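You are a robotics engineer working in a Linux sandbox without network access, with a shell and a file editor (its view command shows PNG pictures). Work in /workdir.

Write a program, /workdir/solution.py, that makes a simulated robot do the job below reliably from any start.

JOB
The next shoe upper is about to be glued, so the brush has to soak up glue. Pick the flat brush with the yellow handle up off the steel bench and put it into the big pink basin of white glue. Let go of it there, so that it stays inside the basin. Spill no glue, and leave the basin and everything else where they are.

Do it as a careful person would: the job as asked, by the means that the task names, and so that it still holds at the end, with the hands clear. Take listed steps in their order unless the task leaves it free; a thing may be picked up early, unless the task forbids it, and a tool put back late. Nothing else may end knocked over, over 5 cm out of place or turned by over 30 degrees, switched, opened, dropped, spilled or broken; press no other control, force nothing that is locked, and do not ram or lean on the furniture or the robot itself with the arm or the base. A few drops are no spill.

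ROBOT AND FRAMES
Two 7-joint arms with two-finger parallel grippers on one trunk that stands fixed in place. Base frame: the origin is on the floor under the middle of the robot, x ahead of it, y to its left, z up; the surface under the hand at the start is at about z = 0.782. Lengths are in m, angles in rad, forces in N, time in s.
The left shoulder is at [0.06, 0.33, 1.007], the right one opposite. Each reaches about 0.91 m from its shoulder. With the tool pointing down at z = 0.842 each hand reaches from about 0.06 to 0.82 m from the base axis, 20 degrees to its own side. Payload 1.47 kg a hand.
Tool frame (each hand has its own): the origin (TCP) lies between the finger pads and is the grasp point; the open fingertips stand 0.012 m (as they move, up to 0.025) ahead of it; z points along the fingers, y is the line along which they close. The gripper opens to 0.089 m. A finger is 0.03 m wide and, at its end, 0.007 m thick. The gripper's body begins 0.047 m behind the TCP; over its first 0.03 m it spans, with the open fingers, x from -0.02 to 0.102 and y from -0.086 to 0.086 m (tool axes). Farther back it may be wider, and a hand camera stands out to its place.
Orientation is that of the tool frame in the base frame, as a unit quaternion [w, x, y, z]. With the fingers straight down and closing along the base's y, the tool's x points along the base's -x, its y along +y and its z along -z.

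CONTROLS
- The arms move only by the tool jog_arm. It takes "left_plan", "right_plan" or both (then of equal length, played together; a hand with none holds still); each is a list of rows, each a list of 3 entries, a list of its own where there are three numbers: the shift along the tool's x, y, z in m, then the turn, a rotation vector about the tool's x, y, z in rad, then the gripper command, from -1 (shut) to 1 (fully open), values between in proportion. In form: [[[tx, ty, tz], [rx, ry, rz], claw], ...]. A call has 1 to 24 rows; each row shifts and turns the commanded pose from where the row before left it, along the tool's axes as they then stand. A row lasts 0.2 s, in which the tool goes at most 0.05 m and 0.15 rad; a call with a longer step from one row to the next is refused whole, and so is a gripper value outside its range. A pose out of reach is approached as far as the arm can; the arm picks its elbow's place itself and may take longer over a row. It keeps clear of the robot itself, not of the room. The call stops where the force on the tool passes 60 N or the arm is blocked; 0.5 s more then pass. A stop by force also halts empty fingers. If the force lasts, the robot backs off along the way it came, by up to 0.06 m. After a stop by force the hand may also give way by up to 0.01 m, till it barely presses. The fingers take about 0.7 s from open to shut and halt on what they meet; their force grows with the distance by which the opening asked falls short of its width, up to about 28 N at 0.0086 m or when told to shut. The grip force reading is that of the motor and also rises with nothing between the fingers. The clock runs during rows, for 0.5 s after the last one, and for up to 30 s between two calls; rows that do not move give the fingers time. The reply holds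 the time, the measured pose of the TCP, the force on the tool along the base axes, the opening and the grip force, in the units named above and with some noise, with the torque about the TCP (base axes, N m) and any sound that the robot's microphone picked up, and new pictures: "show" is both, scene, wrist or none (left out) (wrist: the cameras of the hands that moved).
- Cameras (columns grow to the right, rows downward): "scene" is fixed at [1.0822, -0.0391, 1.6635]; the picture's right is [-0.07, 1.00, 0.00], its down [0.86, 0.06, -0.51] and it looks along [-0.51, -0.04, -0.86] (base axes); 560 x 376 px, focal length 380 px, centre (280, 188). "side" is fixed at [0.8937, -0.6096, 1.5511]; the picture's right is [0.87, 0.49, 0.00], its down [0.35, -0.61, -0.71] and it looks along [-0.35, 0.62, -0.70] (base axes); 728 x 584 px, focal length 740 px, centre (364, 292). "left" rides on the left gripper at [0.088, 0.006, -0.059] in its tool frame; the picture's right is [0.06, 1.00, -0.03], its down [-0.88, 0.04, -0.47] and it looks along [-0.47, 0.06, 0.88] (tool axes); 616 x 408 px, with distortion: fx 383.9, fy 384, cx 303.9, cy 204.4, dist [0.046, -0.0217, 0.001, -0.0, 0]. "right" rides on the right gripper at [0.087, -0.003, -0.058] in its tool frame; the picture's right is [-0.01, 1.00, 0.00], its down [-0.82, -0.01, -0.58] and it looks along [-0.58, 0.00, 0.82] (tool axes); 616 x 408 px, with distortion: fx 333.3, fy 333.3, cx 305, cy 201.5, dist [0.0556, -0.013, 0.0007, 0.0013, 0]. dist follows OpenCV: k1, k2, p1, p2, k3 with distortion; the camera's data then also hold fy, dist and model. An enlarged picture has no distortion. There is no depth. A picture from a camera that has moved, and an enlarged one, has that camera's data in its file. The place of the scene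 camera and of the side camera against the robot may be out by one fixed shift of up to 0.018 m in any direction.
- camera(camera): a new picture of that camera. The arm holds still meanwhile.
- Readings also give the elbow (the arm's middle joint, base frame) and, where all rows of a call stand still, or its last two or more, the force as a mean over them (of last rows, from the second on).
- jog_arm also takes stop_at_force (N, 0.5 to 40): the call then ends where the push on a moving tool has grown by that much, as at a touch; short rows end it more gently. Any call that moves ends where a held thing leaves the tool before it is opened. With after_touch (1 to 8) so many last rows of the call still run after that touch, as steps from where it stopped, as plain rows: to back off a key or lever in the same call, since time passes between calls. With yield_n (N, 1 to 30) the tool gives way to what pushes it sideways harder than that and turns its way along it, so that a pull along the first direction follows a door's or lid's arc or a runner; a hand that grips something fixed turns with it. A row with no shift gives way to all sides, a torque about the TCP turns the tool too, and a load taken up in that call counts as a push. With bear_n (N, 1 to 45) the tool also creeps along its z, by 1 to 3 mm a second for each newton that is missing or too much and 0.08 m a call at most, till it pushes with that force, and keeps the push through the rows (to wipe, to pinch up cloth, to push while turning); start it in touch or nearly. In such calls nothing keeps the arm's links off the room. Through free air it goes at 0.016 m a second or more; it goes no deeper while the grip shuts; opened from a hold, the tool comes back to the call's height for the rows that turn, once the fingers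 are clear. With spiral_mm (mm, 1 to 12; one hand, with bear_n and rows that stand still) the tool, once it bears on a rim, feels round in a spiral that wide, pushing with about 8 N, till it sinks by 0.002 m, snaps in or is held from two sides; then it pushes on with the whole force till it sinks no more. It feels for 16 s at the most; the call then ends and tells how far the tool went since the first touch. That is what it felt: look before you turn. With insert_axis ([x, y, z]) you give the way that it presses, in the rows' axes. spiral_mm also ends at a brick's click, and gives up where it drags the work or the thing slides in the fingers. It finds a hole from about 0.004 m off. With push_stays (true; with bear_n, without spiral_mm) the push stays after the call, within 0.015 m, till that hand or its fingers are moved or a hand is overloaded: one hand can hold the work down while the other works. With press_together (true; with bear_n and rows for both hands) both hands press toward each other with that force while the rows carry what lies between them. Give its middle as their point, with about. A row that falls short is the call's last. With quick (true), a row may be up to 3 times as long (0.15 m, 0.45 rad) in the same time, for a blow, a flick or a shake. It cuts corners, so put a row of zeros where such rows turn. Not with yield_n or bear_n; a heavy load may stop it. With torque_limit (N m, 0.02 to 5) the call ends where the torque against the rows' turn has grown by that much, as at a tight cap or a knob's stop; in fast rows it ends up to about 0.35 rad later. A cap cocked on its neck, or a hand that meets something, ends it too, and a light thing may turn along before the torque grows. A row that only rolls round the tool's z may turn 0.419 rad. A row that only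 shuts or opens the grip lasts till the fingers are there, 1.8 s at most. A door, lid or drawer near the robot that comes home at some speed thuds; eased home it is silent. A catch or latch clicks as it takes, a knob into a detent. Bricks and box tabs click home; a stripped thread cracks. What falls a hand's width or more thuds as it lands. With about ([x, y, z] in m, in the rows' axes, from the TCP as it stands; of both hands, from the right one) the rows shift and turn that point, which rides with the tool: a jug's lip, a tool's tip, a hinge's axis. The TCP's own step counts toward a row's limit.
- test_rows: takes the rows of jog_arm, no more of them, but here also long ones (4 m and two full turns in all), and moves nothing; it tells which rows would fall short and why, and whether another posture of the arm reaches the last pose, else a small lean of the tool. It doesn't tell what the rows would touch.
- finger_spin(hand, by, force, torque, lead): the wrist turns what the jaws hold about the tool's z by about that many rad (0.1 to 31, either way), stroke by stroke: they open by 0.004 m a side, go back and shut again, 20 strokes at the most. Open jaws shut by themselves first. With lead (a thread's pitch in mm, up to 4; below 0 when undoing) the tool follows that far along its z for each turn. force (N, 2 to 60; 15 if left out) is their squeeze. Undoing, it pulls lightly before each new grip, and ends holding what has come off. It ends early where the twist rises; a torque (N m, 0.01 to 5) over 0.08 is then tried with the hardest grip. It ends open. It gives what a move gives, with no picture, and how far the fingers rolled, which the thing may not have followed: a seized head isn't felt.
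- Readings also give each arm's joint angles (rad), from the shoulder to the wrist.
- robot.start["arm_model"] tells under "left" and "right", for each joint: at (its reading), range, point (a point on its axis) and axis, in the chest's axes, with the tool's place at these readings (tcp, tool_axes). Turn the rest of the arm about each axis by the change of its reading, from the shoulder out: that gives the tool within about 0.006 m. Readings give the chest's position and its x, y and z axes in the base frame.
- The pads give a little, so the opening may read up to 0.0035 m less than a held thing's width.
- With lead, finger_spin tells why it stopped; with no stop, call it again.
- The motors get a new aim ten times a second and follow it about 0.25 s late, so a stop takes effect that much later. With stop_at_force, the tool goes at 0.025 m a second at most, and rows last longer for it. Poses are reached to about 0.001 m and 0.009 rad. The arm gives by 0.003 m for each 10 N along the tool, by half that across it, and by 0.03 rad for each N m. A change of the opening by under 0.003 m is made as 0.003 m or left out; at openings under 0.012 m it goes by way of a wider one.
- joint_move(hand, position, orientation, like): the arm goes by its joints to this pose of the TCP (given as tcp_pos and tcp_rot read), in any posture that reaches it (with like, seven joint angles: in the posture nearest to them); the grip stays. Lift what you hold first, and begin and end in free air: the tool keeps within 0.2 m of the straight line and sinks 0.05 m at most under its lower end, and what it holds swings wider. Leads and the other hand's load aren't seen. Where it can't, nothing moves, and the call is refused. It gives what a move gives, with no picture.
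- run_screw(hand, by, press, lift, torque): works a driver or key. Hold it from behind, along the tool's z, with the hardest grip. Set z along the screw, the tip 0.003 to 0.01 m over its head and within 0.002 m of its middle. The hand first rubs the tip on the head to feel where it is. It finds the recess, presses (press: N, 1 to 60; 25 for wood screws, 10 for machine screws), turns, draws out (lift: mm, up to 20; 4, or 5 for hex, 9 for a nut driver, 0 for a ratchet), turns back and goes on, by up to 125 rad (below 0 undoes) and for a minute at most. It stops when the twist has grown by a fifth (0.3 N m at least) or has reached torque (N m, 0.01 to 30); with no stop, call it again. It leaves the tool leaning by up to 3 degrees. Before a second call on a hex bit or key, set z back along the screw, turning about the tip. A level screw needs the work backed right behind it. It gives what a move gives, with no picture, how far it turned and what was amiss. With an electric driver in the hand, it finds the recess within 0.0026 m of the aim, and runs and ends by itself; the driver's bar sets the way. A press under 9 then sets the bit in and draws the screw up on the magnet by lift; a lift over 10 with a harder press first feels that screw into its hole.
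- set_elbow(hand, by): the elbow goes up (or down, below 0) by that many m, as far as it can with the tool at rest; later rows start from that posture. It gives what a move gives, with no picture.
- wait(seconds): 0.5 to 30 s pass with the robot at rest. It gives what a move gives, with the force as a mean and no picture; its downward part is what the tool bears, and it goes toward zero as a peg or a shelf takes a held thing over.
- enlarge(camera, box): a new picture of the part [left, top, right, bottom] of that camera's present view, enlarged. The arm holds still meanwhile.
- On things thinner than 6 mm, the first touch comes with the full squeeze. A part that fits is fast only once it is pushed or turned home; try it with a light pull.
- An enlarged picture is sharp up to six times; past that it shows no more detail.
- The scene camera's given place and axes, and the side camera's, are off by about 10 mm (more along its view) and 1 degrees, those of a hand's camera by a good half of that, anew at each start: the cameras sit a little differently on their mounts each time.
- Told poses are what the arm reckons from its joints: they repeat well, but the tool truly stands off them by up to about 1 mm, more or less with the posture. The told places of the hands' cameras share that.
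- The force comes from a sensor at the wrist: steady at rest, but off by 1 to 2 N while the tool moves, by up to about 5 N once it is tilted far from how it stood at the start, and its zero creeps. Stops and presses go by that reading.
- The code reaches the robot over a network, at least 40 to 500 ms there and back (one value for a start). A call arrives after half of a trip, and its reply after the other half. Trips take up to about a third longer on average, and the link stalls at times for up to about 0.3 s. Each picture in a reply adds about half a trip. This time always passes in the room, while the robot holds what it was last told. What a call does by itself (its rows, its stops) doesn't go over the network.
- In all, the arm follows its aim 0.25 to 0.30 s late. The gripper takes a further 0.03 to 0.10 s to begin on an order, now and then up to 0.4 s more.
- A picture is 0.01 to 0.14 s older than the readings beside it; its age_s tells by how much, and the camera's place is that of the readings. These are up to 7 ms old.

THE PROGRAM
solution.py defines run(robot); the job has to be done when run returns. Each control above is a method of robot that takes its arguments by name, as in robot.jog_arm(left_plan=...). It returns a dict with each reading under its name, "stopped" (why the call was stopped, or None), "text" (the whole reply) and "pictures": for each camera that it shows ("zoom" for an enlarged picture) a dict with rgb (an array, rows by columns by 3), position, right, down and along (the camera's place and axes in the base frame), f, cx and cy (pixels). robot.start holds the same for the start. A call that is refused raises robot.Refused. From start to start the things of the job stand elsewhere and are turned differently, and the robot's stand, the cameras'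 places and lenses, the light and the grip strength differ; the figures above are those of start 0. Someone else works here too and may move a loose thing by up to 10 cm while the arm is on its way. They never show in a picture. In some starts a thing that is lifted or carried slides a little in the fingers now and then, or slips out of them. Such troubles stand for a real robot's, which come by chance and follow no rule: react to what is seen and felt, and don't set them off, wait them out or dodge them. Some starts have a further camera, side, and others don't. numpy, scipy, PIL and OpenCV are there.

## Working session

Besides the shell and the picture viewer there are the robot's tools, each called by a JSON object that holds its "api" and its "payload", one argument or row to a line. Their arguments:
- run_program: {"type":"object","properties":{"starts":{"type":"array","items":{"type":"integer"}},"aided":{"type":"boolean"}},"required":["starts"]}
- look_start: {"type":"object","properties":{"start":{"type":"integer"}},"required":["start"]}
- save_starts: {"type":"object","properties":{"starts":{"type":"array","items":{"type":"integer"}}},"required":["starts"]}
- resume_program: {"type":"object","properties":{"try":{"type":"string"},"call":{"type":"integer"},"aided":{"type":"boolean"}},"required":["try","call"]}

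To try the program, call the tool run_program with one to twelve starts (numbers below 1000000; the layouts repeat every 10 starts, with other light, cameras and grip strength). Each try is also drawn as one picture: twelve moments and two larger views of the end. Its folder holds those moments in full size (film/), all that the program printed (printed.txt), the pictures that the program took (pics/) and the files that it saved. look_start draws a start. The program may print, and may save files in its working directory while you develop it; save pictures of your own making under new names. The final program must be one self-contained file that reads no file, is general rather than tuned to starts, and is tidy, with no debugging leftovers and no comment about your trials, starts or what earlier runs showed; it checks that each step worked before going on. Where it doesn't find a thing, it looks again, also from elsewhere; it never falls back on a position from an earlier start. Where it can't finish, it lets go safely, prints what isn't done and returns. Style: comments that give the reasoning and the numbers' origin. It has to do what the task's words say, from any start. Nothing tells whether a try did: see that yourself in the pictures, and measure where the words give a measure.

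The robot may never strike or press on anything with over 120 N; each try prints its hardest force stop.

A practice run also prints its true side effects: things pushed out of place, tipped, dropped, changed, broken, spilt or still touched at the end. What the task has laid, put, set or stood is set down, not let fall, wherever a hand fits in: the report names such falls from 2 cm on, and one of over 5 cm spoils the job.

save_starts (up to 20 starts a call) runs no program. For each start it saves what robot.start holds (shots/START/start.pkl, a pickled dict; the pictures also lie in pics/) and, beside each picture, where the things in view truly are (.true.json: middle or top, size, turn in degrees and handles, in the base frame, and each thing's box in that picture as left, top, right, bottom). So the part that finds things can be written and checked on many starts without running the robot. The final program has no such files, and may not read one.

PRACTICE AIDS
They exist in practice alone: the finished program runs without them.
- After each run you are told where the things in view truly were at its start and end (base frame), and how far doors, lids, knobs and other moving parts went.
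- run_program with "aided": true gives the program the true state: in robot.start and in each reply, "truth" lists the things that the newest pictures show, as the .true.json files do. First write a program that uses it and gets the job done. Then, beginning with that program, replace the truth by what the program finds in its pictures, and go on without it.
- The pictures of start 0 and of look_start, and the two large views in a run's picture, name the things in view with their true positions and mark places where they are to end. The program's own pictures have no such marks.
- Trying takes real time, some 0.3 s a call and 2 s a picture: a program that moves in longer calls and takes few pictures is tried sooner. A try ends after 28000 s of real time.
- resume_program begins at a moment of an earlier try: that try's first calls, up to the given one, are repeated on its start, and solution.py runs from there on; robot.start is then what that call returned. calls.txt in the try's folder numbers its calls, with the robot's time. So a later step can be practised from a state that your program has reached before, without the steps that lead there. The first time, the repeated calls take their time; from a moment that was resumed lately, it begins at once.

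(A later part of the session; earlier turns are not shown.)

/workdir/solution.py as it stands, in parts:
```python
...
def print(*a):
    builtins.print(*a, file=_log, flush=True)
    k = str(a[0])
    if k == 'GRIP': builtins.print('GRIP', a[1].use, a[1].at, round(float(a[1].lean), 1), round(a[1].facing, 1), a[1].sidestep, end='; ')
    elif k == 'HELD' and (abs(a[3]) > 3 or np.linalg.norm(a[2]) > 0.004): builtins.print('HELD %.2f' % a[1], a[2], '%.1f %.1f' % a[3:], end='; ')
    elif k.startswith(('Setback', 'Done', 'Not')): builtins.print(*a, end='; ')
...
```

View /tmp/m.png

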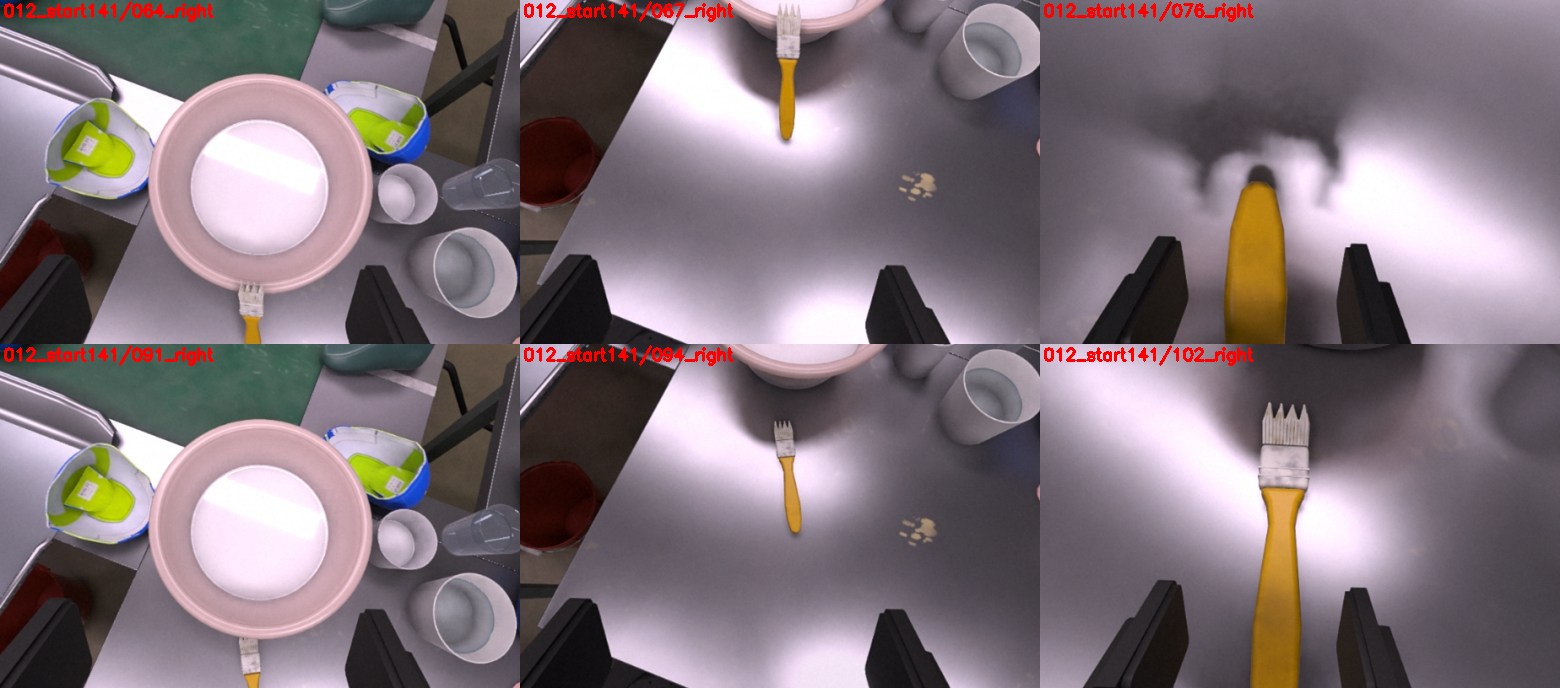

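```bash
cd /workdir && wc -l core.py && sed -n 1,420p core.py
```

```text
973 core.py
"""Put the yellow-handled brush into the pink basin of glue.

The basin stands at the end of the arm's reach, and the fingers have to stay
out of the glue. Both call for holding the brush like a pencil: near the end of
its handle, the hand slanted, the bristles pointing away from the shoulder. A
brush that does not lie that way is first turned, low over the bench. The brush
floats, so it is let go with its bristles dipped and its middle at the surface.

The work goes in rounds. Each begins with a fresh look at basin and brush, so a
slip, a missed grip or a thing that someone has moved only costs another round.

Lengths are in m, angles in rad, forces in N; a "height" is above the bench.
"""
from contextlib import suppress
from dataclasses import dataclass
from itertools import product

import cv2
import numpy as np
from scipy.optimize import least_squares, minimize
from scipy.spatial.transform import Rotation

UP = np.array([0.0, 0.0, 1.0])

# The bench as the task gives it, and twice the 0.01 by which the robot's stand
# varies. A touch finds the true level.
BENCH_Z, BENCH_PLAY = 0.782, 0.020

# The brush, measured in close pictures: the handle's width against the distance
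# from its end. It has a belly at 0.045 and a waist at 0.092, near the ferrule.
HANDLE_AT = (0.0, 0.003, 0.008, 0.018, 0.030, 0.045, 0.060, 0.075, 0.092, 0.104, 0.112, 0.118)
HANDLE_WIDTH = (0.006, 0.012, 0.016, 0.020, 0.022, 0.023, 0.021, 0.018, 0.015, 0.017, 0.022, 0.023)
HANDLE_LENGTH = HANDLE_AT[-1]
BRUSH_LENGTH, BRUSH_WIDTH = 0.177, 0.028
BRUSH_AXIS = 0.006  # half its thickness

# The basin, measured likewise: a cone (see wall_radius) with a rolled rim.
RIM_OUTER, RIM_INNER, RIM_HEIGHT, RIM_ROLL = 0.144, 0.125, 0.115, 0.005
GLUE_LEVEL = 0.048  # first guess for the fit

FULL_OPENING = 0.089
GRIP_OPENING = 0.056  # 0.016 a side round the handle: twice a hand camera's error
RELEASE_OPENING = 0.038  # frees the handle, yet keeps the knuckles off the wall
PENCIL_LEAN = np.radians(50)  # less won't reach a far basin, more brings the wrist near the bench
TRAVEL_HEIGHT = 0.21  # rim 0.115 + fingertips 0.025 + joint_move's sag 0.05 + 0.02 to spare
HOVER = 0.028  # over a grip: the brush's thickness, the stand's 0.01 and a little air
OVER_RIM = 0.025  # under the carried brush: its tip may droop by 10 degrees
SIDESTEP = 0.06  # the rim's overhang
CLEARANCE = 0.012  # to the basin: a good hand camera's error
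TOUCH_FORCE = 4.5  # over twice the force sensor's error while moving
ROUNDS = 12  # two at most when all goes well


class Setback(Exception):
    """A step did not work; the job goes on with a new round."""


class NotFound(Setback):
    """A whole search, for a thing or for a grip, came to nothing."""


# ---------------------------------------------------------------- geometry

def wrap(angle):
    return (angle + np.pi) % (2 * np.pi) - np.pi


def heading(yaw):
    return np.stack([np.cos(yaw), np.sin(yaw), np.zeros_like(yaw)], axis=-1)


def bearing(vector):
    return np.arctan2(vector[1], vector[0])


def span(vectors):
    """Horizontal length."""
    return np.hypot(vectors[..., 0], vectors[..., 1])


def at_z(point, z):
    return np.array([point[0], point[1], z])


def tool_axes(yaw, lean):
    """Fingers down, then swung toward `yaw` by `lean`; the camera is on that side."""
    return Rotation.from_euler("ZY", [yaw, -lean]).as_matrix() @ np.diag([1.0, -1.0, -1.0])


def subdivide(poses, step):
    """These (tcp, axes) with more in between, at most `step` apart, and turned
    by less than the 0.15 that a row allows."""
    path = [poses[0]]
    for (start, tool), (goal, axes) in zip(poses, poses[1:]):
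        shift, turn = goal - start, Rotation.from_matrix(tool.T @ axes).as_rotvec()
        count = int(max(np.linalg.norm(shift) / step, np.linalg.norm(turn) / 0.14)) + 1
        path += [(start + share * shift, tool @ Rotation.from_rotvec(share * turn).as_matrix())
                 for share in np.arange(1, count + 1) / count]
    return path


def wall_radius(height):
    return 0.083 + 0.385 * height


def fingertip(opening):
    """How far the tips stand ahead of the TCP. They swing on links of 0.055,
    which gives the task's 0.012 when open and 0.025 when nearly shut."""
    return np.sqrt(0.055 ** 2 - (opening / 2 - 0.009) ** 2) - 0.030


def finger_depth(opening, lean):
    """How far a finger's lowest corner lies under the TCP. The finger is 0.032
    wide, with corners rounded by 0.004."""
    return (fingertip(opening) - 0.004) * np.cos(lean) + 0.012 * np.sin(lean) + 0.004


def hand_outline(opening):
    """Points along the hand's edges in the tool frame, from its two profiles."""
    half, tip = opening / 2, fingertip(opening)
    knuckle = min(half + 0.050, 0.086)
    edges = []
    for y in (-1, 1):
        for x in (-1, 1):
            edges += list(np.array([
                [(0.016, half + 0.007, tip), (0.016, half + 0.016, tip - 0.045)],  # finger
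                [(0.015, half + 0.016, tip - 0.045), (0.007, knuckle, tip - 0.066)],  # link
                [(0.007, knuckle, tip - 0.072), (0.007, 0.050, -0.085)],  # knuckle
                [(0.021, 0.049, -0.047), (0.030, 0.040, -0.150)],  # body's corner
                [(0.022, 0.020, -0.047), (0.038, 0.020, -0.150)]]) * (x, y, 1))  # body's face
        edges += list(np.array([
            [(-0.058, 0.020, -0.082), (-0.058, 0.020, -0.120)],  # box on the back
            [(0.078, 0.018, -0.060), (0.102, 0.018, -0.052)],  # camera
            [(0.102, 0.018, -0.052), (0.115, 0.018, -0.080)]]) * (1, y, 1))
    return np.vstack([np.linspace(a, b, 7) for a, b in edges])


def brush_outline(end, along):
    """Points along both long edges of a brush that lies on its broad side."""
    across = heading(bearing(along) + np.pi / 2)
    tip = end + BRUSH_LENGTH * along
    return np.vstack([np.linspace(end + side * HANDLE_WIDTH[2] * across, tip + side * BRUSH_WIDTH * across, 12)
                      for side in (-0.5, 0.5)])


def basin_gap(points, foot):
    """The least distance of these points from the basin's wall and rim."""
    section = np.stack([span(points - foot), points[..., 2] - foot[2]], axis=-1)
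    top = RIM_HEIGHT - RIM_ROLL

    def distance(a, b):
        a, way = np.array(a), np.subtract(b, a)
        share = np.clip((section - a) @ way / (way @ way), 0, 1)
        return np.linalg.norm(section - a - share[..., None] * way, axis=-1).min()

    return min(distance((wall_radius(0), 0), (wall_radius(top), top)),
               distance((RIM_INNER + RIM_ROLL, top), (RIM_OUTER - RIM_ROLL, top)) - RIM_ROLL)


# ------------------------------------------------------------------ seeing

class Picture:
    """A white-balanced picture with its camera's geometry."""

    def __init__(self, data):
        self.position = np.array(data["position"], float)
        self.axes = np.array([data["right"], data["down"], data["along"]], float)
        self.focal = np.array([data["f"], data.get("fy", data["f"])], float)
        self.centre = np.array([data["cx"], data["cy"]], float)
        self.dist = np.array(data.get("dist", np.zeros(5)), float)

        # Most of any view is grey steel, so the median colour is the camera's cast.
        rgb = cv2.GaussianBlur(np.asarray(data["rgb"], np.float32), (0, 0), 0.8)
        lit = rgb[(rgb.min(2) > 40) & (rgb.max(2) < 245)]
        if len(lit):
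            gains = np.clip(np.median(lit[:, 1:2] / lit, axis=0), 0.8, 1.25)
            rgb = np.minimum(rgb * gains, 255 * gains.min())  # burnt-out glare stays white

        # Tone is redness and brightness as logarithms, whose differences within
        # a picture depend on neither light nor cast. The 8 calms dark grain.
        log = np.log(rgb + 8)
        redness = log[..., 0] - log[..., 1]
        self.tone = cv2.GaussianBlur(np.dstack([redness, log[..., 1]]), (0, 0), 1.2)

        # Yellow is a lack of blue; the limits leave out lime green and red.
        chroma = np.maximum(rgb[..., :2].mean(2) - rgb[..., 2], 0)
        self.yellow = np.where((redness > -0.02) & (redness < 0.65), chroma, 0).astype(np.float32)

    def project(self, points):
        local = (points - self.position) @ self.axes.T
        depth = np.maximum(local[..., 2], 1e-3)
        # Far outside the view the distortion formula would fold back into it.
        x, y = np.clip(local[..., 0] / depth, -1.3, 1.3), np.clip(local[..., 1] / depth, -1.0, 1.0)
        k1, k2, p1, p2, k3 = self.dist
        r2 = x * x + y * y
        gain = 1 + r2 * (k1 + r2 * (k2 + r2 * k3))
        bent = np.stack([x * gain + 2 * p1 * x * y + p2 * (r2 + 2 * x * x),
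                         y * gain + p1 * (r2 + 2 * y * y) + 2 * p2 * x * y], axis=-1)
        return bent * self.focal + self.centre

    def slide(self, points, z):
        """Move points along their lines of sight to the level z."""
        rays = points - self.position
        return self.position + rays * ((z - self.position[2]) / rays[..., 2])[..., None]

    def locate(self, pixels, z):
        bent = (np.asarray(pixels, float) - self.centre) / self.focal
        flat = cv2.undistortPoints(bent.reshape(-1, 1, 2), np.eye(3), self.dist).reshape(-1, 2)
        return self.slide(self.position + np.c_[flat, np.ones(len(flat))] @ self.axes, z)

    def sample(self, image, points):
        """The image's values at a 2-D grid of points, and which are in view."""
        pixels = self.project(points).astype(np.float32)
        seen = ((pixels >= 0) & (pixels <= np.array(image.shape[1::-1]) - 1)).all(-1)
        return cv2.remap(image, pixels, None, cv2.INTER_LINEAR, borderMode=cv2.BORDER_REPLICATE), seen


def handle_template():
    """A grid over the handle and its surroundings: 1 on it, -1 beside it."""
    along, across = np.meshgrid(np.arange(-0.015, HANDLE_LENGTH + 0.015, 0.001), np.linspace(-0.021, 0.021, 43))
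    inside = np.minimum(np.interp(along, HANDLE_AT, HANDLE_WIDTH) / 2 - abs(across),
                        np.minimum(along, HANDLE_LENGTH - along))
    return along[..., None], across[..., None], np.tanh(inside / 0.002)


GRID_ALONG, GRID_ACROSS, TEMPLATE = handle_template()


def handle_view(picture, middle, along, across):
    """The picture's yellow on the template's grid in this pose; NaN out of view."""
    grid = middle + (GRID_ALONG - HANDLE_LENGTH / 2) * along + GRID_ACROSS * across
    values, seen = picture.sample(picture.yellow, grid)
    return np.where(seen, values, np.nan)


def likeness(view, template, least_seen):
    """The correlation of two such grids, if they have this share in common."""
    seen = ~np.isnan(view + template)
    if seen.mean() < least_seen or view[seen].std() < 5:  # 5 is mere grain
        return 0.0
    return np.corrcoef(view[seen], template[seen])[0, 1]


def climb(score, guess, steps):
    """The local maximum of `score` near `guess`, as (value, place)."""
    guess, steps = np.array(guess, float), np.array(steps, float)
    simplex = np.vstack([np.zeros(len(guess)), np.eye(len(guess))])
    fit = minimize(lambda v: -score(guess + v * steps), simplex[0], method="Nelder-Mead",
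                   options={"initial_simplex": simplex, "xatol": 0.03, "fatol": 1e-4})
    return -fit.fun, guess + fit.x * steps


@dataclass
class Brush:
    """A brush that lies flat; `yaw` leads from the handle's end to the bristles."""
    end: np.ndarray
    yaw: float

    def point(self, distance):
        return self.end + distance * heading(self.yaw)


def fit_brush(picture, middle, yaw, least_seen):
    """Fit a level handle near this middle and yaw, as (match, Brush). Its scale
    is free, to take up errors in the level and in the brush's size."""
    def match(v):
        x, y, turn, scale = v
        if not 0.75 < scale < 1.35:
            return 0.0
        view = handle_view(picture, at_z((x, y), middle[2]), scale * heading(turn), scale * heading(turn + np.pi / 2))
        return likeness(view, TEMPLATE, least_seen)

    value, v = climb(match, [*middle[:2], yaw, 1], [0.004, 0.004, 0.06, 0.04])
    return value, Brush(at_z(v, middle[2]) - heading(v[2]) * HANDLE_LENGTH / 2, wrap(v[2]))


def find_brush(picture, z):
    """The brush whose axis lies at the level z, or None.

    Bare wood and dried glue are yellowish too, but paler: their saturation is
    about 0.45, the paint's 0.8. The shape has to fit as well. The handle matches
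    to over 0.9 and, thanks to its waist, by 0.04 to 0.1 better the right way
    round than the wrong way; a plain stick matches both ways alike.
    """
    saturation = picture.yellow / np.exp(picture.tone[..., 1])
    found, tried = [], []
    for level in (90, 65, 45, 28):  # from a well lit handle down to a shaded one
        _, labels, stats, _ = cv2.connectedComponentsWithStats((picture.yellow > level).astype(np.uint8))
        for label in np.flatnonzero(stats[1:, cv2.CC_STAT_AREA] > 60) + 1:
            patch = labels == label
            if np.median(saturation[patch]) < 0.55:
                continue
            spots = picture.locate(np.argwhere(patch)[:, ::-1], z)
            middle = spots.mean(0)
            variances, axes = np.linalg.eigh(np.cov(spots[:, :2].T))
            width, length = np.sqrt(12 * abs(variances))  # the sides of a like rectangle
            if not (0.07 < length < 0.16 and 0.01 < width < 0.04) or any(span(middle - m) < 0.005 for m in tried):
                continue
            tried.append(middle)
            fits = [fit_brush(picture, middle, bearing(way * axes[:, 1]), 0.7) for way in (1, -1)]
            (worse, _), (better, brush) = sorted(fits, key=lambda fit: fit[0])
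            if better > 0.88 and worse > 0.5 and better - worse > 0.025:
                found.append((2 * better - worse, brush))
    return max(found, key=lambda fit: fit[0])[1] if found else None


class HeldBrush:
    """The brush in the fingers: its handle's `end` and its direction `along`, in
    the tool frame. A slide is measured against the hand camera's view of the
    fresh grip, which leaves out the camera's own error."""

    def __init__(self, picture, arm, end, along):
        self.arm, self.end, self.along = arm, end, along
        self.first_view = self.view(picture, end + along * HANDLE_LENGTH / 2, along)

    def view(self, picture, middle, along):
        axes = self.arm.axes
        return handle_view(picture, self.arm.tcp + axes @ middle, axes @ along, axes[:, 1] - along[1] * axes @ along)

    def follow(self, picture):
        """Take over how it sits now. False if it is gone, or has slid or tipped
        so far that the fingers are off the belly or the tip would meet the rim."""
        def pose(v):
            way = np.array([np.cos(v[3]), v[4], np.sin(v[3])])
            return v[:3], way / np.linalg.norm(way)

        guess = np.r_[self.end + self.along * HANDLE_LENGTH / 2, self.lean, self.along[1]]
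        for _ in range(2):  # a restart, as the optimum lies in a long narrow valley
            match, guess = climb(lambda v: likeness(self.view(picture, *pose(v)), self.first_view, 0.3),
                                 guess, [0.004, 0.003, 0.004, 0.06, 0.03])
        middle, along = pose(guess)
        end = middle - along * HANDLE_LENGTH / 2
        print("HELD", match, end - self.end, np.degrees(guess[3] - self.lean), np.degrees(guess[4]))
        fits = match > 0.85 and along @ self.along > np.cos(np.radians(20)) and np.linalg.norm(end - self.end) < 0.025
        self.end, self.along = end, along
        return fits

    @property
    def lean(self):
        """The hand's lean at which the brush is level."""
        return np.arctan2(self.along[2], self.along[0])


@dataclass
class BasinView:
    """The basin as one picture shows it."""
    picture: Picture
    rim_centre: np.ndarray
    glue_level: float

    def foot(self, bench_z):
        """A picture tells direction far better than distance, so the bench sets that."""
        return at_z(self.picture.slide(self.rim_centre, bench_z + RIM_HEIGHT), bench_z)


def seen_over_rim(picture, points, foot):
    return span(picture.slide(points, foot[..., 2] + RIM_HEIGHT) - foot) < RIM_INNER - 0.004


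def search_basin(picture, bench_z):
    """The foot, to 0.01, of an even white disc in a pink ring, or None. The
    plastic is about 0.1 redder and 0.4 darker in tone than the glue."""
    spokes = heading(np.linspace(0, 2 * np.pi, 20, endpoint=False))
    glue = np.vstack([radius * spokes + GLUE_LEVEL * UP for radius in (0.050, 0.088)])
    plastic = np.vstack([wall_radius(0.075) * spokes + 0.075 * UP,
                         (RIM_INNER + RIM_OUTER) / 2 * spokes + RIM_HEIGHT * UP])
    x, y = np.meshgrid(np.arange(0.4, 1.1, 0.01), np.arange(-0.7, 0.4, 0.01))  # all that is in reach ahead
    feet = np.c_[x.ravel(), y.ravel(), np.full(x.size, bench_z)][:, None]

    disc, disc_seen = picture.sample(picture.tone, feet + glue)
    disc_seen &= seen_over_rim(picture, feet + glue, feet)
    ring, ring_seen = picture.sample(picture.tone, feet + plastic)
    white = np.ma.median(np.ma.array(disc, mask=np.dstack([~disc_seen] * 2)), axis=1).filled(0)[:, None]
    even = disc_seen & (abs(disc - white) < (0.035, 0.12)).all(-1)
    pink = ring_seen & ((ring - white > (0.04, -0.8)) & (ring - white < (0.28, 0.02))).all(-1)
    # The floors under the counts keep a sliver at the picture's edge from winning.
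    score = even.sum(1) / np.maximum(disc_seen.sum(1), 15) * pink.sum(1) / np.maximum(ring_seen.sum(1), 24)
    return feet[score.argmax(), 0] if score.max() > 0.45 else None


def find_basin(picture, bench_z):
    """A BasinView from two circles, the rim's edge and the glue's, or None."""
    foot = search_basin(picture, bench_z)
    if foot is None:
        return None
    spokes = heading(np.linspace(0, 2 * np.pi, 90, endpoint=False))
    level = GLUE_LEVEL

    def edge(radius, height, reach):
        """The sharpest step along each spoke; redness counts fourfold, as it varies less."""
        lines = foot + height * UP + spokes[:, None] * (radius + np.linspace(-reach, reach, 33))[:, None]
        tones, seen = picture.sample(picture.tone, lines)
        steps = np.linalg.norm(np.gradient(tones, axis=1) * (4, 1), axis=-1)
        return lines[np.arange(len(lines)), steps.argmax(1)][seen.all(1)]

    def misfit(v):
        return np.r_[span(picture.slide(rim, v[2] + RIM_HEIGHT - RIM_ROLL) - v[:3]) - RIM_OUTER,
                     span(picture.slide(shore, v[2] + v[3]) - v[:3]) - wall_radius(v[3]),
                     0.1 * (v[2] - bench_z), 0.1 * (v[3] - GLUE_LEVEL)]

    for reach in (0.016, 0.009, 0.006):
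        rim = edge(RIM_OUTER, RIM_HEIGHT - RIM_ROLL, reach)
        shore = edge(wall_radius(level), level, reach)
        shore = shore[seen_over_rim(picture, shore, foot)]
        fit = least_squares(misfit, [*foot, level], loss="cauchy", f_scale=0.0015)
        foot, level = fit.x[:3], fit.x[3]
    on_circle = abs(fit.fun[:-2]) < 0.002  # by chance, a third would be
    if on_circle.sum() < 55 or on_circle.mean() < 0.6:
        return None
    return BasinView(picture, foot + RIM_HEIGHT * UP, level)


# ------------------------------------------------------------------ moving

class Arm:
    """One arm: its latest readings, its kinematics and moves that check themselves."""

    def __init__(self, robot, side):
        self.robot, self.side = robot, side
        self.reading = robot.start
```

```bash
cd /workdir && sed -n 420,860p core.py
```

```text
        self.reading = robot.start
        self.claw = 1.0
        self.holding = False
        model = robot.start["arm_model"][side]
        chest, chest_axes = np.array(robot.start["chest position"]), np.array(robot.start["chest axes"])
        self.model_angles = np.array(model["at"])
        self.model_points = chest + np.array(model["point"] + [model["tcp"]]) @ chest_axes
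        self.model_axes = np.array(model["axis"]) @ chest_axes
        self.model_tool = self.axes
        self.shoulder = self.model_points[0]
        # Postures keep 0.15 off the joints' ends. The wrist's roll keeps 0.45,
        # to follow a sideways move, and the elbow stays bent by 0.68: that is
        # 0.008 m short of the full stretch.
        self.limits = np.array(model["range"]) + (0.15, -0.15)
        self.limits[6] += (0.3, -0.3)
        self.limits[3, 0] = 0.68

    @property
    def tcp(self):
        return np.array(self.reading[self.side + "_tcp_pos"])

    @property
    def axes(self):
        return Rotation.from_quat(np.roll(self.reading[self.side + "_tcp_rot"], -1)).as_matrix()

    @property
    def angles(self):
        return np.array(self.reading[self.side + "_joint angles"])

    @property
    def opening(self):
        return self.reading[self.side + "_opening"]

    def bearing_to(self, point):
        return bearing(point - self.shoulder)

    def forward(self, angles):
        """The TCP, the tool's axes, and the joints' points and axes at these angles."""
        points, axes, tool = self.model_points.copy(), self.model_axes.copy(), self.model_tool
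        for i, change in enumerate(angles - self.model_angles):
            turn = cv2.Rodrigues(axes[i] * change)[0]
            points[i + 1:] = points[i] + (points[i + 1:] - points[i]) @ turn.T
            axes[i + 1:] = axes[i + 1:] @ turn.T
            tool = turn @ tool
        return points[-1], tool, points[:-1], axes

    def posture(self, tcp, axes, near=None):
        """Joint angles for this pose, or None. Unless `near` says otherwise, the
        arm stays close to one upright plane with the elbow up and the wrist
        unflipped: a flipped wrist costs 0.1 m of reach."""
        if near is None:
            aim = self.bearing_to(tcp)
            near = np.array([aim * self.model_axes[0, 2], 0.4, 0, 2.0, 0, 0.3,
                             wrap(bearing(axes[:, 0]) - aim) * self.model_axes[6, 2]])
        low, high = self.limits.T
        near = np.clip(near, low + 1e-3, high - 1e-3)
        lever, pull = 0.3, 0.002  # m per rad: of the tool's turn, and of straying from `near`

        def misfit(angles):
            place, tool, _, _ = self.forward(angles)
            return np.r_[place - tcp, lever * Rotation.from_matrix(tool @ axes.T).as_rotvec(), pull * (angles - near)]

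        def slopes(angles):
            place, _, points, joints = self.forward(angles)
            return np.vstack([np.cross(joints, place - points).T, lever * joints.T, pull * np.eye(7)])

        fit = least_squares(misfit, near, slopes, bounds=(low, high), method="dogbox", max_nfev=60)
        return fit.x if np.linalg.norm(fit.fun[:6]) < 0.002 else None

    def take_in(self, reply):
        self.reading = reply
        if self.holding and self.opening < 0.008:  # the handle's waist would read 0.011 or more
            self.holding = False
            raise Setback("the brush slipped out of the fingers")

    def check_arrival(self, tcp, axes):
        if self.reading["stopped"]:
            raise Setback("a move was stopped: " + self.reading["stopped"])
        if np.linalg.norm(self.tcp - tcp) > 0.005 or Rotation.from_matrix(self.axes.T @ axes).magnitude() > 0.04:
            raise Setback("the arm fell short of its aim")

    def play(self, rows, **options):
        for first in range(0, len(rows), 24):
            self.take_in(self.robot.jog_arm(**{self.side + "_plan": rows[first:first + 24]}, **options))
            if self.reading["stopped"]:
                return

    def rows_through(self, poses, step):
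        path = subdivide([(self.tcp, self.axes), *poses], step)
        return [[(tool.T @ (goal - start)).tolist(), Rotation.from_matrix(tool.T @ axes).as_rotvec().tolist(),
                 self.claw] for (start, tool), (goal, axes) in zip(path, path[1:])]

    def move(self, *poses, step=0.03):
        """Go in straight lines through these (tcp, axes)."""
        self.play(self.rows_through(poses, step))
        self.check_arrival(*poses[-1])

    def feel(self, *poses, step=0.005):
        """Like move, but slowly; True if a touch ended it."""
        self.play(self.rows_through(poses, step), stop_at_force=TOUCH_FORCE)
        if self.reading["stopped"]:
            return True
        self.check_arrival(*poses[-1])
        return False

    def creep(self, *poses):
        """Go slowly where the way ought to be free."""
        if self.feel(*poses):
            raise Setback("the hand met something on its way")

    def can_follow(self, *poses):
        reply = self.robot.test_rows(**{self.side + "_plan": self.rows_through(poses, 0.04)})
        return "would fall short" not in reply["text"]

    def swing(self, tcp, axes, posture):
        """Go by the joints, which unlike rows ends in the posture that was planned."""
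        orientation = np.roll(Rotation.from_matrix(axes).as_quat(), 1)
        self.take_in(self.robot.joint_move(hand=self.side, position=tcp.tolist(),
                                           orientation=orientation.tolist(), like=posture.tolist()))
        self.check_arrival(tcp, axes)

    def set_opening(self, opening):
        self.holding = False
        self.claw = 2 * opening / FULL_OPENING - 1
        self.play([[[0, 0, 0], [0, 0, 0], self.claw]] * 3)  # two more rows for a late start

    def rest(self, seconds):
        self.take_in(self.robot.wait(seconds=seconds))


# ----------------------------------------------------------------- the job

@dataclass(frozen=True)
class Grip:
    """A way to set the fingers at the brush. Its use is to "dip" it, to "turn" it
    toward the basin, or to fetch it from an awkward place: to "shift" it, or to
    "rake" it back with the open fingers, set down behind it."""
    use: str
    at: float  # from the handle's end
    lean: float = 0.0
    facing: float = 0.0  # of camera and lean; 0 is toward the bristles
    sidestep: float = 0.0  # come down this much farther from the basin, then go in under its rim

    def pose(self, brush):
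        """The tool's pose with the shut fingers 0.0015 over the bench."""
        yaw = brush.yaw + self.facing
        tip = fingertip(HANDLE_WIDTH[-1])
        # A slanted finger grips with its lower corner, which has to be on the spot.
        corner = (tip - 0.004) * np.sin(self.lean) - 0.012 * np.cos(self.lean) * (self.lean > 0)
        # To rake, that corner passes half the brush, its own slant over it (0.014) and some air.
        beyond = BRUSH_WIDTH / 2 + 0.020 if self.use == "rake" else 0
        rise = finger_depth(HANDLE_WIDTH[-1], self.lean) + 0.0015 - BRUSH_AXIS
        return brush.point(self.at) + (beyond - corner) * heading(yaw) + rise * UP, tool_axes(yaw, self.lean)


# In order of preference; the first two close on the handle's belly.
# A shift takes the brush wherever a hand fits, the ferrule (0.132) included,
# if it can with the camera over the brush, where nothing else can stand.
SHIFT_HOLDS = ((0.045, 0.0), (0.132, np.pi), (0.015, 0.0), (0.090, np.pi), (0.045, np.pi), (0.015, np.pi))
GRIPS = ([Grip("dip", 0.038, PENCIL_LEAN)]
         + [Grip("turn", at) for at in (0.045, 0.070, 0.020)]
         + [Grip("shift", at, lean, facing, sidestep) for sidestep, lean, (at, facing)
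            in product((0.0, SIDESTEP), (0.0, PENCIL_LEAN / 2, PENCIL_LEAN), SHIFT_HOLDS)]
         + [Grip("rake", at, lean, facing, SIDESTEP) for lean, at, facing
            in product(np.radians((50, 60)), (0.090, 0.045, 0.132, 0.0, BRUSH_LENGTH), (-np.pi / 2, np.pi / 2))])

# How far a slanted hand may be turned out of the arm's plane. Its wrist is low,
# so it has to come from the robot's side, where the bench is bare; for the dip
# it must not flip either.
MOST_SKEW = {"dip": np.radians(30), "rake": np.radians(50), "shift": np.radians(110)}


class Job:
    def __init__(self, robot):
        self.robot = robot
        self.arm = Arm(robot, "right")  # the bench stands on the robot's right
        self.other_arm = Arm(robot, "left")
        self.fixed_cameras = [name for name in ("scene", "side") if name in robot.start["pictures"]]
        camera = robot.start["pictures"][self.arm.side]
        self.camera_place = self.arm.axes.T @ (camera["position"] - self.arm.tcp)
        self.camera_sight = self.arm.axes.T @ camera["along"]

        self.bench_z = BENCH_Z
        self.basin_view = None  # from the hand's camera, at the last survey
        self.basin_marks = {}  # where the fixed cameras saw the basin then
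        self.basin_shift = np.zeros(3)  # how far it has been moved since
        self.pick_z = None  # the TCP's level when it took the brush
        self.failed_grips = []
        self.carried = False  # whether the brush has been on its way into the basin

    @property
    def basin(self):
        """The middle of the basin's foot."""
        return self.basin_view.foot(self.bench_z) + self.basin_shift

    @property
    def aim(self):
        return self.arm.bearing_to(self.basin)

    @property
    def work_spot(self):
        """Where the brush is brought: between shoulder and basin, so well on the
        bench, and 0.3 from the basin, so that brush and hand (0.14 round the
        grip) can turn clear of its rim."""
        return self.basin - 0.3 * heading(self.aim)

    # Getting clear

    def park_other_arm(self):
        """Swing it about its shoulder until it points out to its own side."""
        other = self.other_arm
        turn = np.radians(20) - other.bearing_to(other.tcp)
        if turn > 0.1:
            posture = other.angles
            posture[0] += turn * other.model_axes[0, 2]
            other.swing(*other.forward(posture)[:2], posture)

    def rise(self):
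        """Bring the hand up to travel height from wherever a step has left it."""
        arm, z = self.arm, self.bench_z + TRAVEL_HEIGHT
        place, axes, poses = arm.tcp, arm.axes, []
        if place[2] > z - 0.01:
            return
        if self.basin_view:
            distance = span(place - self.basin)
            if distance < wall_radius(GLUE_LEVEL):  # in the basin: only a slanted hand reaches up from there
                axes = tool_axes(self.aim, PENCIL_LEAN)
            elif distance < RIM_OUTER + 0.1 and place[2] < self.bench_z + RIM_HEIGHT:  # perhaps under the rim
                lifted = place + HOVER * UP
                place = lifted + SIDESTEP * heading(bearing(place - self.basin))
                poses = [(lifted, axes), (place, axes)]
        arm.move(*poses, (self.above(place, axes), axes))

    def above(self, tcp, axes):
        """The place at travel height over a pose. The arm reaches up to 0.05 less
        far there, so a far one is drawn in by that."""
        top = at_z(tcp, self.bench_z + TRAVEL_HEIGHT)
        if self.arm.posture(top, axes) is None:
            top -= 0.05 * heading(self.arm.bearing_to(top))
        return top

    # Looking

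    def picture(self, camera):
        return Picture(self.robot.camera(camera=camera)["pictures"][camera])

    def look_at(self, target):
        """A picture from 0.45 off, where the view is some 0.7 by 0.5 wide. The
        camera looks back by about 30 degrees, so with a lean of 40 it looks
        nearly straight down; far targets take more lean, near ones less."""
        for lean in np.radians((40, 50, 60, 25, 10)):
            axes = tool_axes(self.arm.bearing_to(target), lean)
            tcp = target - axes @ (self.camera_place + 0.45 * self.camera_sight)
            posture = self.arm.posture(tcp, axes)
            if posture is not None:
                with suppress(self.robot.Refused):
                    self.arm.swing(tcp, axes, posture)
                    break
        return self.picture(self.arm.side)

    def bench_sweep(self):
        """Targets whose views together cover the bench within reach."""
        return [at_z(self.arm.shoulder + distance * heading(np.radians(angle)), self.bench_z)
                for distance, angle in ((0.75, 25), (0.75, -10), (0.5, -20), (0.35, 15), (0.5, 50))]

    def basin_in_fixed_cameras(self):
        views = {name: find_basin(self.picture(name), BENCH_Z) for name in self.fixed_cameras}
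        return {name: view.foot(BENCH_Z) for name, view in views.items() if view}

    def survey_basin(self):
        """The fixed cameras, some centimetres off at their range, only tell the
        hand's camera where to look."""
        marks = self.basin_in_fixed_cameras()
        hints = list(marks.values()) + ([self.basin] if self.basin_view else [])
        for target in hints + self.bench_sweep():
            view = find_basin(self.look_at(target + GLUE_LEVEL * UP), self.bench_z)
            if view:
                self.basin_view, self.basin_marks, self.basin_shift = view, marks, np.zeros(3)
                return
        raise NotFound("the basin is not to be seen")

    def follow_basin(self):
        """True if the basin has been moved. A fixed camera's error drops out of the
        difference of two of its pictures, which is good to about 0.002."""
        now = self.basin_in_fixed_cameras()
        shifts = [now[name] - mark for name, mark in self.basin_marks.items() if name in now]
        print("SHIFT", shifts)
        if not shifts or min(span(shift - self.basin_shift) for shift in shifts) < 0.008:
            return False
        self.basin_shift = np.mean(shifts, axis=0)
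        return True

    def brush_in_basin(self):
        """Whether the last survey shows the handle on the glue."""
        picture, level = self.basin_view.picture, self.basin_view.glue_level
        x, y = np.meshgrid(*[np.arange(-0.1, 0.1, 0.002)] * 2)
        grid = self.basin + np.dstack([x, y, np.full_like(x, level)])
        yellow, seen = picture.sample(picture.yellow, grid)
        seen &= (np.hypot(x, y) < wall_radius(level) - 0.005) & seen_over_rim(picture, grid, self.basin)
        print("AREA", [(yellow[seen] > np.median(yellow[seen]) + t).sum() * 0.04 for t in (15, 20, 25, 35)])
        # The handle covers 22 cm2; wet with glue, a fifth of that will do.
        return (yellow[seen] > np.median(yellow[seen]) + 25).sum() * 0.002 ** 2 > 4e-4

    def survey_brush(self):
        """Look before the basin, then where other cameras see a brush, then all over."""
        z = self.bench_z + BRUSH_AXIS

        def targets():
            yield self.work_spot
            for name in self.fixed_cameras:
                hint = find_brush(self.picture(name), z)
                if hint:
                    yield hint.point(HANDLE_LENGTH / 2)
            yield from self.bench_sweep()

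        for target in targets():
            brush = find_brush(self.look_at(target), z)
            if brush:
                return brush
        raise NotFound("the brush is not to be seen")

    def look_again(self, brush):
        """The brush from close by, if it still lies under the fingers. The errors
        of two views from different sides add up, so they may differ by 0.04."""
        picture, middle = self.picture(self.arm.side), brush.point(HANDLE_LENGTH / 2)
        width = max(HANDLE_WIDTH) * heading(brush.yaw + np.pi / 2)
        match, now = max((fit_brush(picture, middle + side * width, brush.yaw, 0.3) for side in (-0.7, 0, 0.7)),
                         key=lambda fit: fit[0])
        print("AGAIN", match, now.point(HANDLE_LENGTH / 2) - middle, wrap(now.yaw - brush.yaw))
        if match < 0.8 or span(now.point(HANDLE_LENGTH / 2) - middle) > 0.04 or abs(wrap(now.yaw - brush.yaw)) > 0.15:
            raise Setback("the brush is no longer where it lay")
        return now

    # Taking the brush

    def plan_grip(self, grip, brush):
        """Where the descent to the brush begins, in which posture, and where it
        stops for a closer look; None if this grip won't do."""
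        arm = self.arm
        tcp, axes = grip.pose(brush)
        skew = abs(wrap(brush.yaw + grip.facing - arm.bearing_to(tcp)))
        if grip.lean and skew > MOST_SKEW[grip.use]:
            return None
        if span(tcp - self.basin) < wall_radius(GLUE_LEVEL):  # that would be in the glue
            return None
        hover = tcp + HOVER * UP
        aside = hover + grip.sidestep * heading(bearing(tcp - self.basin))
        # At travel height the pencil's lean would straighten the wrist, which may
        # then flip on the way down; another 15 degrees keep it bent.
        high = tool_axes(arm.bearing_to(tcp), grip.lean + np.radians(15)) if grip.use == "dip" else axes
        top = (self.above(aside, high), high)
        # Checked from the bench upward, so that rows lead back down to a good posture.
        hand, posture = hand_outline(GRIP_OPENING), None
        for place, tool in subdivide([(tcp, axes), (hover, axes), (aside, axes), top], 0.02):
            if basin_gap(place + hand @ tool.T, self.basin) < CLEARANCE:
                return None
            posture = arm.posture(place, tool, posture)
            if posture is None:
                return None
        return top, posture, (aside, axes)

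    def choose_grip(self, brush):
        """The first grip that fits; one that has failed twice goes to the back."""
        for grip in sorted(GRIPS, key=lambda g: self.failed_grips.count(g) // 2):
            plan = self.plan_grip(grip, brush)
            if plan:
                return grip, plan
        raise NotFound("the brush lies where the hand cannot take it")

    def approach(self, grip, brush, top, posture, low):
        """Bring the open fingers into the grip's pose. Gives the brush as last seen."""
        arm = self.arm
        arm.swing(*top, posture)
        arm.set_opening(GRIP_OPENING)
        if self.follow_basin():
            raise Setback("the basin has been moved")
        arm.creep(low)
        brush = self.look_again(brush)
        tcp, axes = grip.pose(brush)
        arm.creep((at_z(tcp, arm.tcp[2]), axes))

        # The handle is only 0.012 thick, so the bench is found by touch.
        depth = finger_depth(arm.opening, grip.lean)
        if not arm.feel((at_z(tcp, BENCH_Z - BENCH_PLAY + depth), axes), step=0.002):
            raise Setback("the fingers did not find the bench")
        if arm.tcp[2] - depth > BENCH_Z + BENCH_PLAY:
            raise Setback("the fingers touched something other than the bench")
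        self.bench_z = arm.tcp[2] - depth
        brush = Brush(at_z(brush.end, self.bench_z + BRUSH_AXIS), brush.yaw)
        arm.move(grip.pose(brush))
        return brush

    def grasp(self):
        arm = self.arm
        arm.set_opening(0)
        if not 0.009 < arm.opening < 0.033:  # from waist to ferrule, with the pads' give
            raise Setback("the fingers missed the brush")
        arm.holding, self.pick_z = True, arm.tcp[2]

    def bring_to_spot(self, grip):
        """Carry the brush to the work spot, only 0.012 up so that a slip does no
        harm, and point it at the basin unless the grip is just for a shift."""
        arm = self.arm
        axes, forward = arm.axes, heading(self.aim)
        start, spot = (at_z(place, self.pick_z + 0.012) for place in (arm.tcp, self.work_spot))
        # Straight back first: that leads away from the basin and what stands beside it.
        corner = start - max((start - spot) @ forward, 0) * forward
        poses = [(start, axes), (corner, axes), (spot, axes)]
        if grip.use != "shift":
            # Of the two ways round, take the one that unwinds the wrist.
            yaw = bearing(axes[:, 0])
            unwind = -arm.angles[6] * arm.forward(arm.angles)[3][6, 2]
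            turn = unwind + wrap(self.aim - yaw - unwind)
            poses += [(spot, tool_axes(yaw + share * turn, grip.lean)) for share in (0.5, 1)]
        arm.move(*poses, step=0.02)

    def set_down(self):
        """Lower the held brush to the level it was taken at, and let go."""
        arm = self.arm
        arm.feel((at_z(arm.tcp, self.pick_z), arm.axes), step=0.003)
        arm.set_opening(GRIP_OPENING)

    # Dipping it

    def plan_dip(self, held):
        """The poses of the dip: level over the basin, and the one to let go in.

        The brush's middle is then 0.008 over the glue, hardly above where it floats,
        or as much higher as keeps the fingers 0.015 over it. A steep brush brings
        the hand clear of the rim but costs reach: take the best that is in reach,
        and stay higher only where the hand fits in no other way.
        """
        glue_z = self.bench_z + self.basin_view.glue_level
        hand = hand_outline(RELEASE_OPENING)

        def option(height, slope, short):
            axes = tool_axes(self.aim, held.lean - slope)
            middle = at_z(self.basin - short * heading(self.aim), glue_z + height)
            tcp = middle - axes @ (held.end + held.along * BRUSH_LENGTH / 2)
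            tcp[2] = max(tcp[2], glue_z + 0.015 - (hand @ axes[2]).min())
            # The light brush may graze the wall; the hand must not.
```

```bash
cd /workdir && sed -n 860,1400p core.py; echo ------; cat dev/wrap.py; echo ------; cat dev/drop.py
```

```text
            # The light brush may graze the wall; the hand must not.
            gap = min(basin_gap(tcp + hand @ axes.T, self.basin),
                      basin_gap(brush_outline(tcp + axes @ held.end, axes @ held.along), self.basin) + 0.008)
            return gap, tcp, axes

        shapes = list(product(np.radians(np.arange(4, 23, 2)), np.arange(0, 0.021, 0.004)))
        for height in (0.008, 0.020, 0.030, 0.040):
            for gap, tcp, axes in sorted((option(height, *shape) for shape in shapes), key=lambda o: -o[0]):
                if gap > CLEARANCE and self.arm.posture(tcp, axes) is not None:
                    print("DIP", height, gap, tcp, np.degrees(np.arccos(-axes[2, 2])))
                    return (at_z(tcp, self.arm.tcp[2]), tool_axes(self.aim, held.lean)), (tcp, axes)
        raise Setback("the basin is out of reach")

    def lift(self, grip, brush):
        """Take the brush and raise it over the work spot to above the rim."""
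        arm = self.arm
        brush = self.look_again(brush)  # with the level known, this tells just where the fingers close
        self.grasp()
        end = arm.axes.T @ (brush.end - arm.tcp) * (1, 0, 1)  # the pads have centred it
        held = HeldBrush(self.picture(arm.side), arm, end, np.array([np.cos(grip.lean), 0, np.sin(grip.lean)]))
        self.bring_to_spot(grip)
        arm.move((at_z(arm.tcp, self.pick_z + RIM_HEIGHT + OVER_RIM), arm.axes), step=0.025)
        return held

    def dip(self, held):
        """Carry the brush level over the rim, tip its bristles into the glue, let
        go and come back out the same way. Before the rim, and again before going
        down, see how the brush sits and where the basin stands."""
        arm = self.arm

        def look_and_plan():
            self.follow_basin()
            if not held.follow(self.picture(arm.side)):
                raise Setback("the brush has slid too far in the fingers")
            return self.plan_dip(held)

        over, release = look_and_plan()
        gate = (at_z(self.work_spot, arm.tcp[2]), over[1])
        if not arm.can_follow(gate, over, release):
            raise Setback("the arm's posture does not lead into the basin")
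        self.carried = True
        arm.move(gate, over, step=0.025)

        over, release = look_and_plan()
        # A touch within the last 0.025 leaves the bristles in the glue, and the hand fits no deeper.
        if arm.feel(over, release) and arm.tcp[2] > release[0][2] + 0.025:
            raise Setback("the hand met something in the basin")
        arm.set_opening(RELEASE_OPENING)
        arm.rest(1.0)  # the handle sinks clear of the fingers
        arm.move(over, gate, step=0.02)

    # The whole

    def free_hand(self):
        """End with an open, empty hand at travel height. A brush that a setback has
        left in it goes back on the bench first."""
        arm = self.arm
        if arm.holding:
            if arm.tcp[2] > self.pick_z + GLUE_LEVEL:  # too high for a carry along the bench
                self.rise()
                arm.move((at_z(self.work_spot, arm.tcp[2]), tool_axes(self.aim, PENCIL_LEAN)), step=0.02)
            self.set_down()
        self.rise()
        arm.set_opening(FULL_OPENING)

    def verify(self):
        """Survey the basin; True if the brush lies in it, and then draw back."""
        self.free_hand()
        with suppress(Setback, self.robot.Refused):  # the arms keep clear of each other anyway
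            self.park_other_arm()
        self.survey_basin()
        if not (self.carried and self.brush_in_basin()):
            return False
        self.look_at(self.work_spot)
        return True

    def advance(self):
        """Take the brush, and either dip it or lay it ready for that."""
        brush = self.survey_brush()
        grip, plan = self.choose_grip(brush)
        self.failed_grips.append(grip)
        print("GRIP", grip, brush, self.basin, self.basin_view.glue_level)
        brush = self.approach(grip, brush, *plan)
        print("TOOK", brush, self.bench_z, self.basin)
        if grip.use == "dip":
            self.dip(self.lift(grip, brush))
        elif grip.use == "rake":  # by 0.1, which is room for an upright hand
            self.arm.creep((self.arm.tcp - 0.1 * heading(self.aim), self.arm.axes))
        else:
            self.grasp()
            self.bring_to_spot(grip)
            self.set_down()
        self.failed_grips.clear()


def run(robot):
    job = Job(robot)
    misses, trouble = 0, "the rounds ran out"
    for rounds_left in range(ROUNDS, -1, -1):
        try:
            if job.verify():
                print("Done: the brush lies in the basin's glue.")
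                return
            if rounds_left:
                job.advance()
        except (Setback, robot.Refused) as setback:
            trouble = str(setback)
            print("Setback:", trouble)
            misses += isinstance(setback, NotFound)
            if misses == 3:  # each was a search from all sides
                break
    with suppress(Setback, robot.Refused):
        job.free_hand()
    print(f"Not done: the brush was not seen in the basin ({trouble}).")
------


import builtins, time
_log = open('log.txt', 'w')
def print(*a):
    builtins.print(*a, file=_log, flush=True)
    k = str(a[0])
    if k == 'GRIP': builtins.print('GRIP', a[1].use, a[1].at, round(float(a[1].lean), 1), round(a[1].facing, 1), a[1].sidestep, end='; ')
    elif k == 'HELD' and (abs(a[3]) > 3 or np.linalg.norm(a[2]) > 0.004): builtins.print('HELD %.2f' % a[1], a[2], '%.1f %.1f' % a[3:], end='; ')
    elif k.startswith(('Setback', 'Done', 'Not')): builtins.print(*a, end='; ')
_run = run
class _Spy:
    def __init__(s, r):
        s._r = r; s.start = r.start; s.Refused = r.Refused; s.last = None; s.n = 0
    def __getattr__(s, name):
        def call(**kw):
            s.n += 1
            r = getattr(s._r, name)(**kw)
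            if 't' in r:
                print(' ', s.n, name, r['t'], r['right_tcp_pos'], r['right_ft_force'], r['right_opening'], r['right_joint angles'], (r['stopped'] or '')[:70])
            T = [(t['name'][:9], t['centre'], t['yaw'], t['tilt']) for t in r.get('truth', []) if t['name'] in ('glue brush', 'pink glue basin')]
            if T and T != s.last: print('      truth', T); s.last = T
            return r
        return call
def run(robot):
    np.set_printoptions(suppress=True, precision=4)
    _run(_Spy(robot))
------

_dip = Job.dip
def _drop(self, held):
    Job.dip = _dip
    arm = self.arm
    d = 0.135 + 0.15 * (self.robot.start['right_tcp_pos'][0] * 997 % 1)
    builtins.print('DROP at %.3f' % d, end='; ')
    level = tool_axes(self.aim, held.lean)
    self.carried = True
    arm.move((at_z(self.work_spot, arm.tcp[2]), level), (at_z(self.basin - d * heading(self.aim), arm.tcp[2]), level), step=0.025)
    arm.set_opening(0.05); arm.rest(2)
    builtins.print([(t['centre'], t['yaw'], t['tilt'], round(float(span(np.array(t['centre']) - self.basin)), 3)) for t in self.robot.camera(camera='side')['truth'] if t['name'] == 'glue brush'])
    raise Setback('dropped on purpose')
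Job.dip = _drop
```

```bash
cd /workdir && cat > dev/final.sh <<'EOF'
#!/bin/bash
cd /workdir
grep -vE '^\s+print\("(HELD|SHIFT|AREA|AGAIN|DIP|GRIP|TOOK)"' core.py > solution.py
python3 -m py_compile solution.py && grep -n 'print(' solution.py; python3 -m pyflakes solution.py 2>/dev/null; wc -l solution.py
EOF
chmod +x dev/final.sh && dev/final.sh
```

```text
954:                print("Done: the brush lies in the basin's glue.")
960:            print("Setback:", trouble)
966:    print(f"Not done: the brush was not seen in the basin ({trouble}).")
966 solution.py
```

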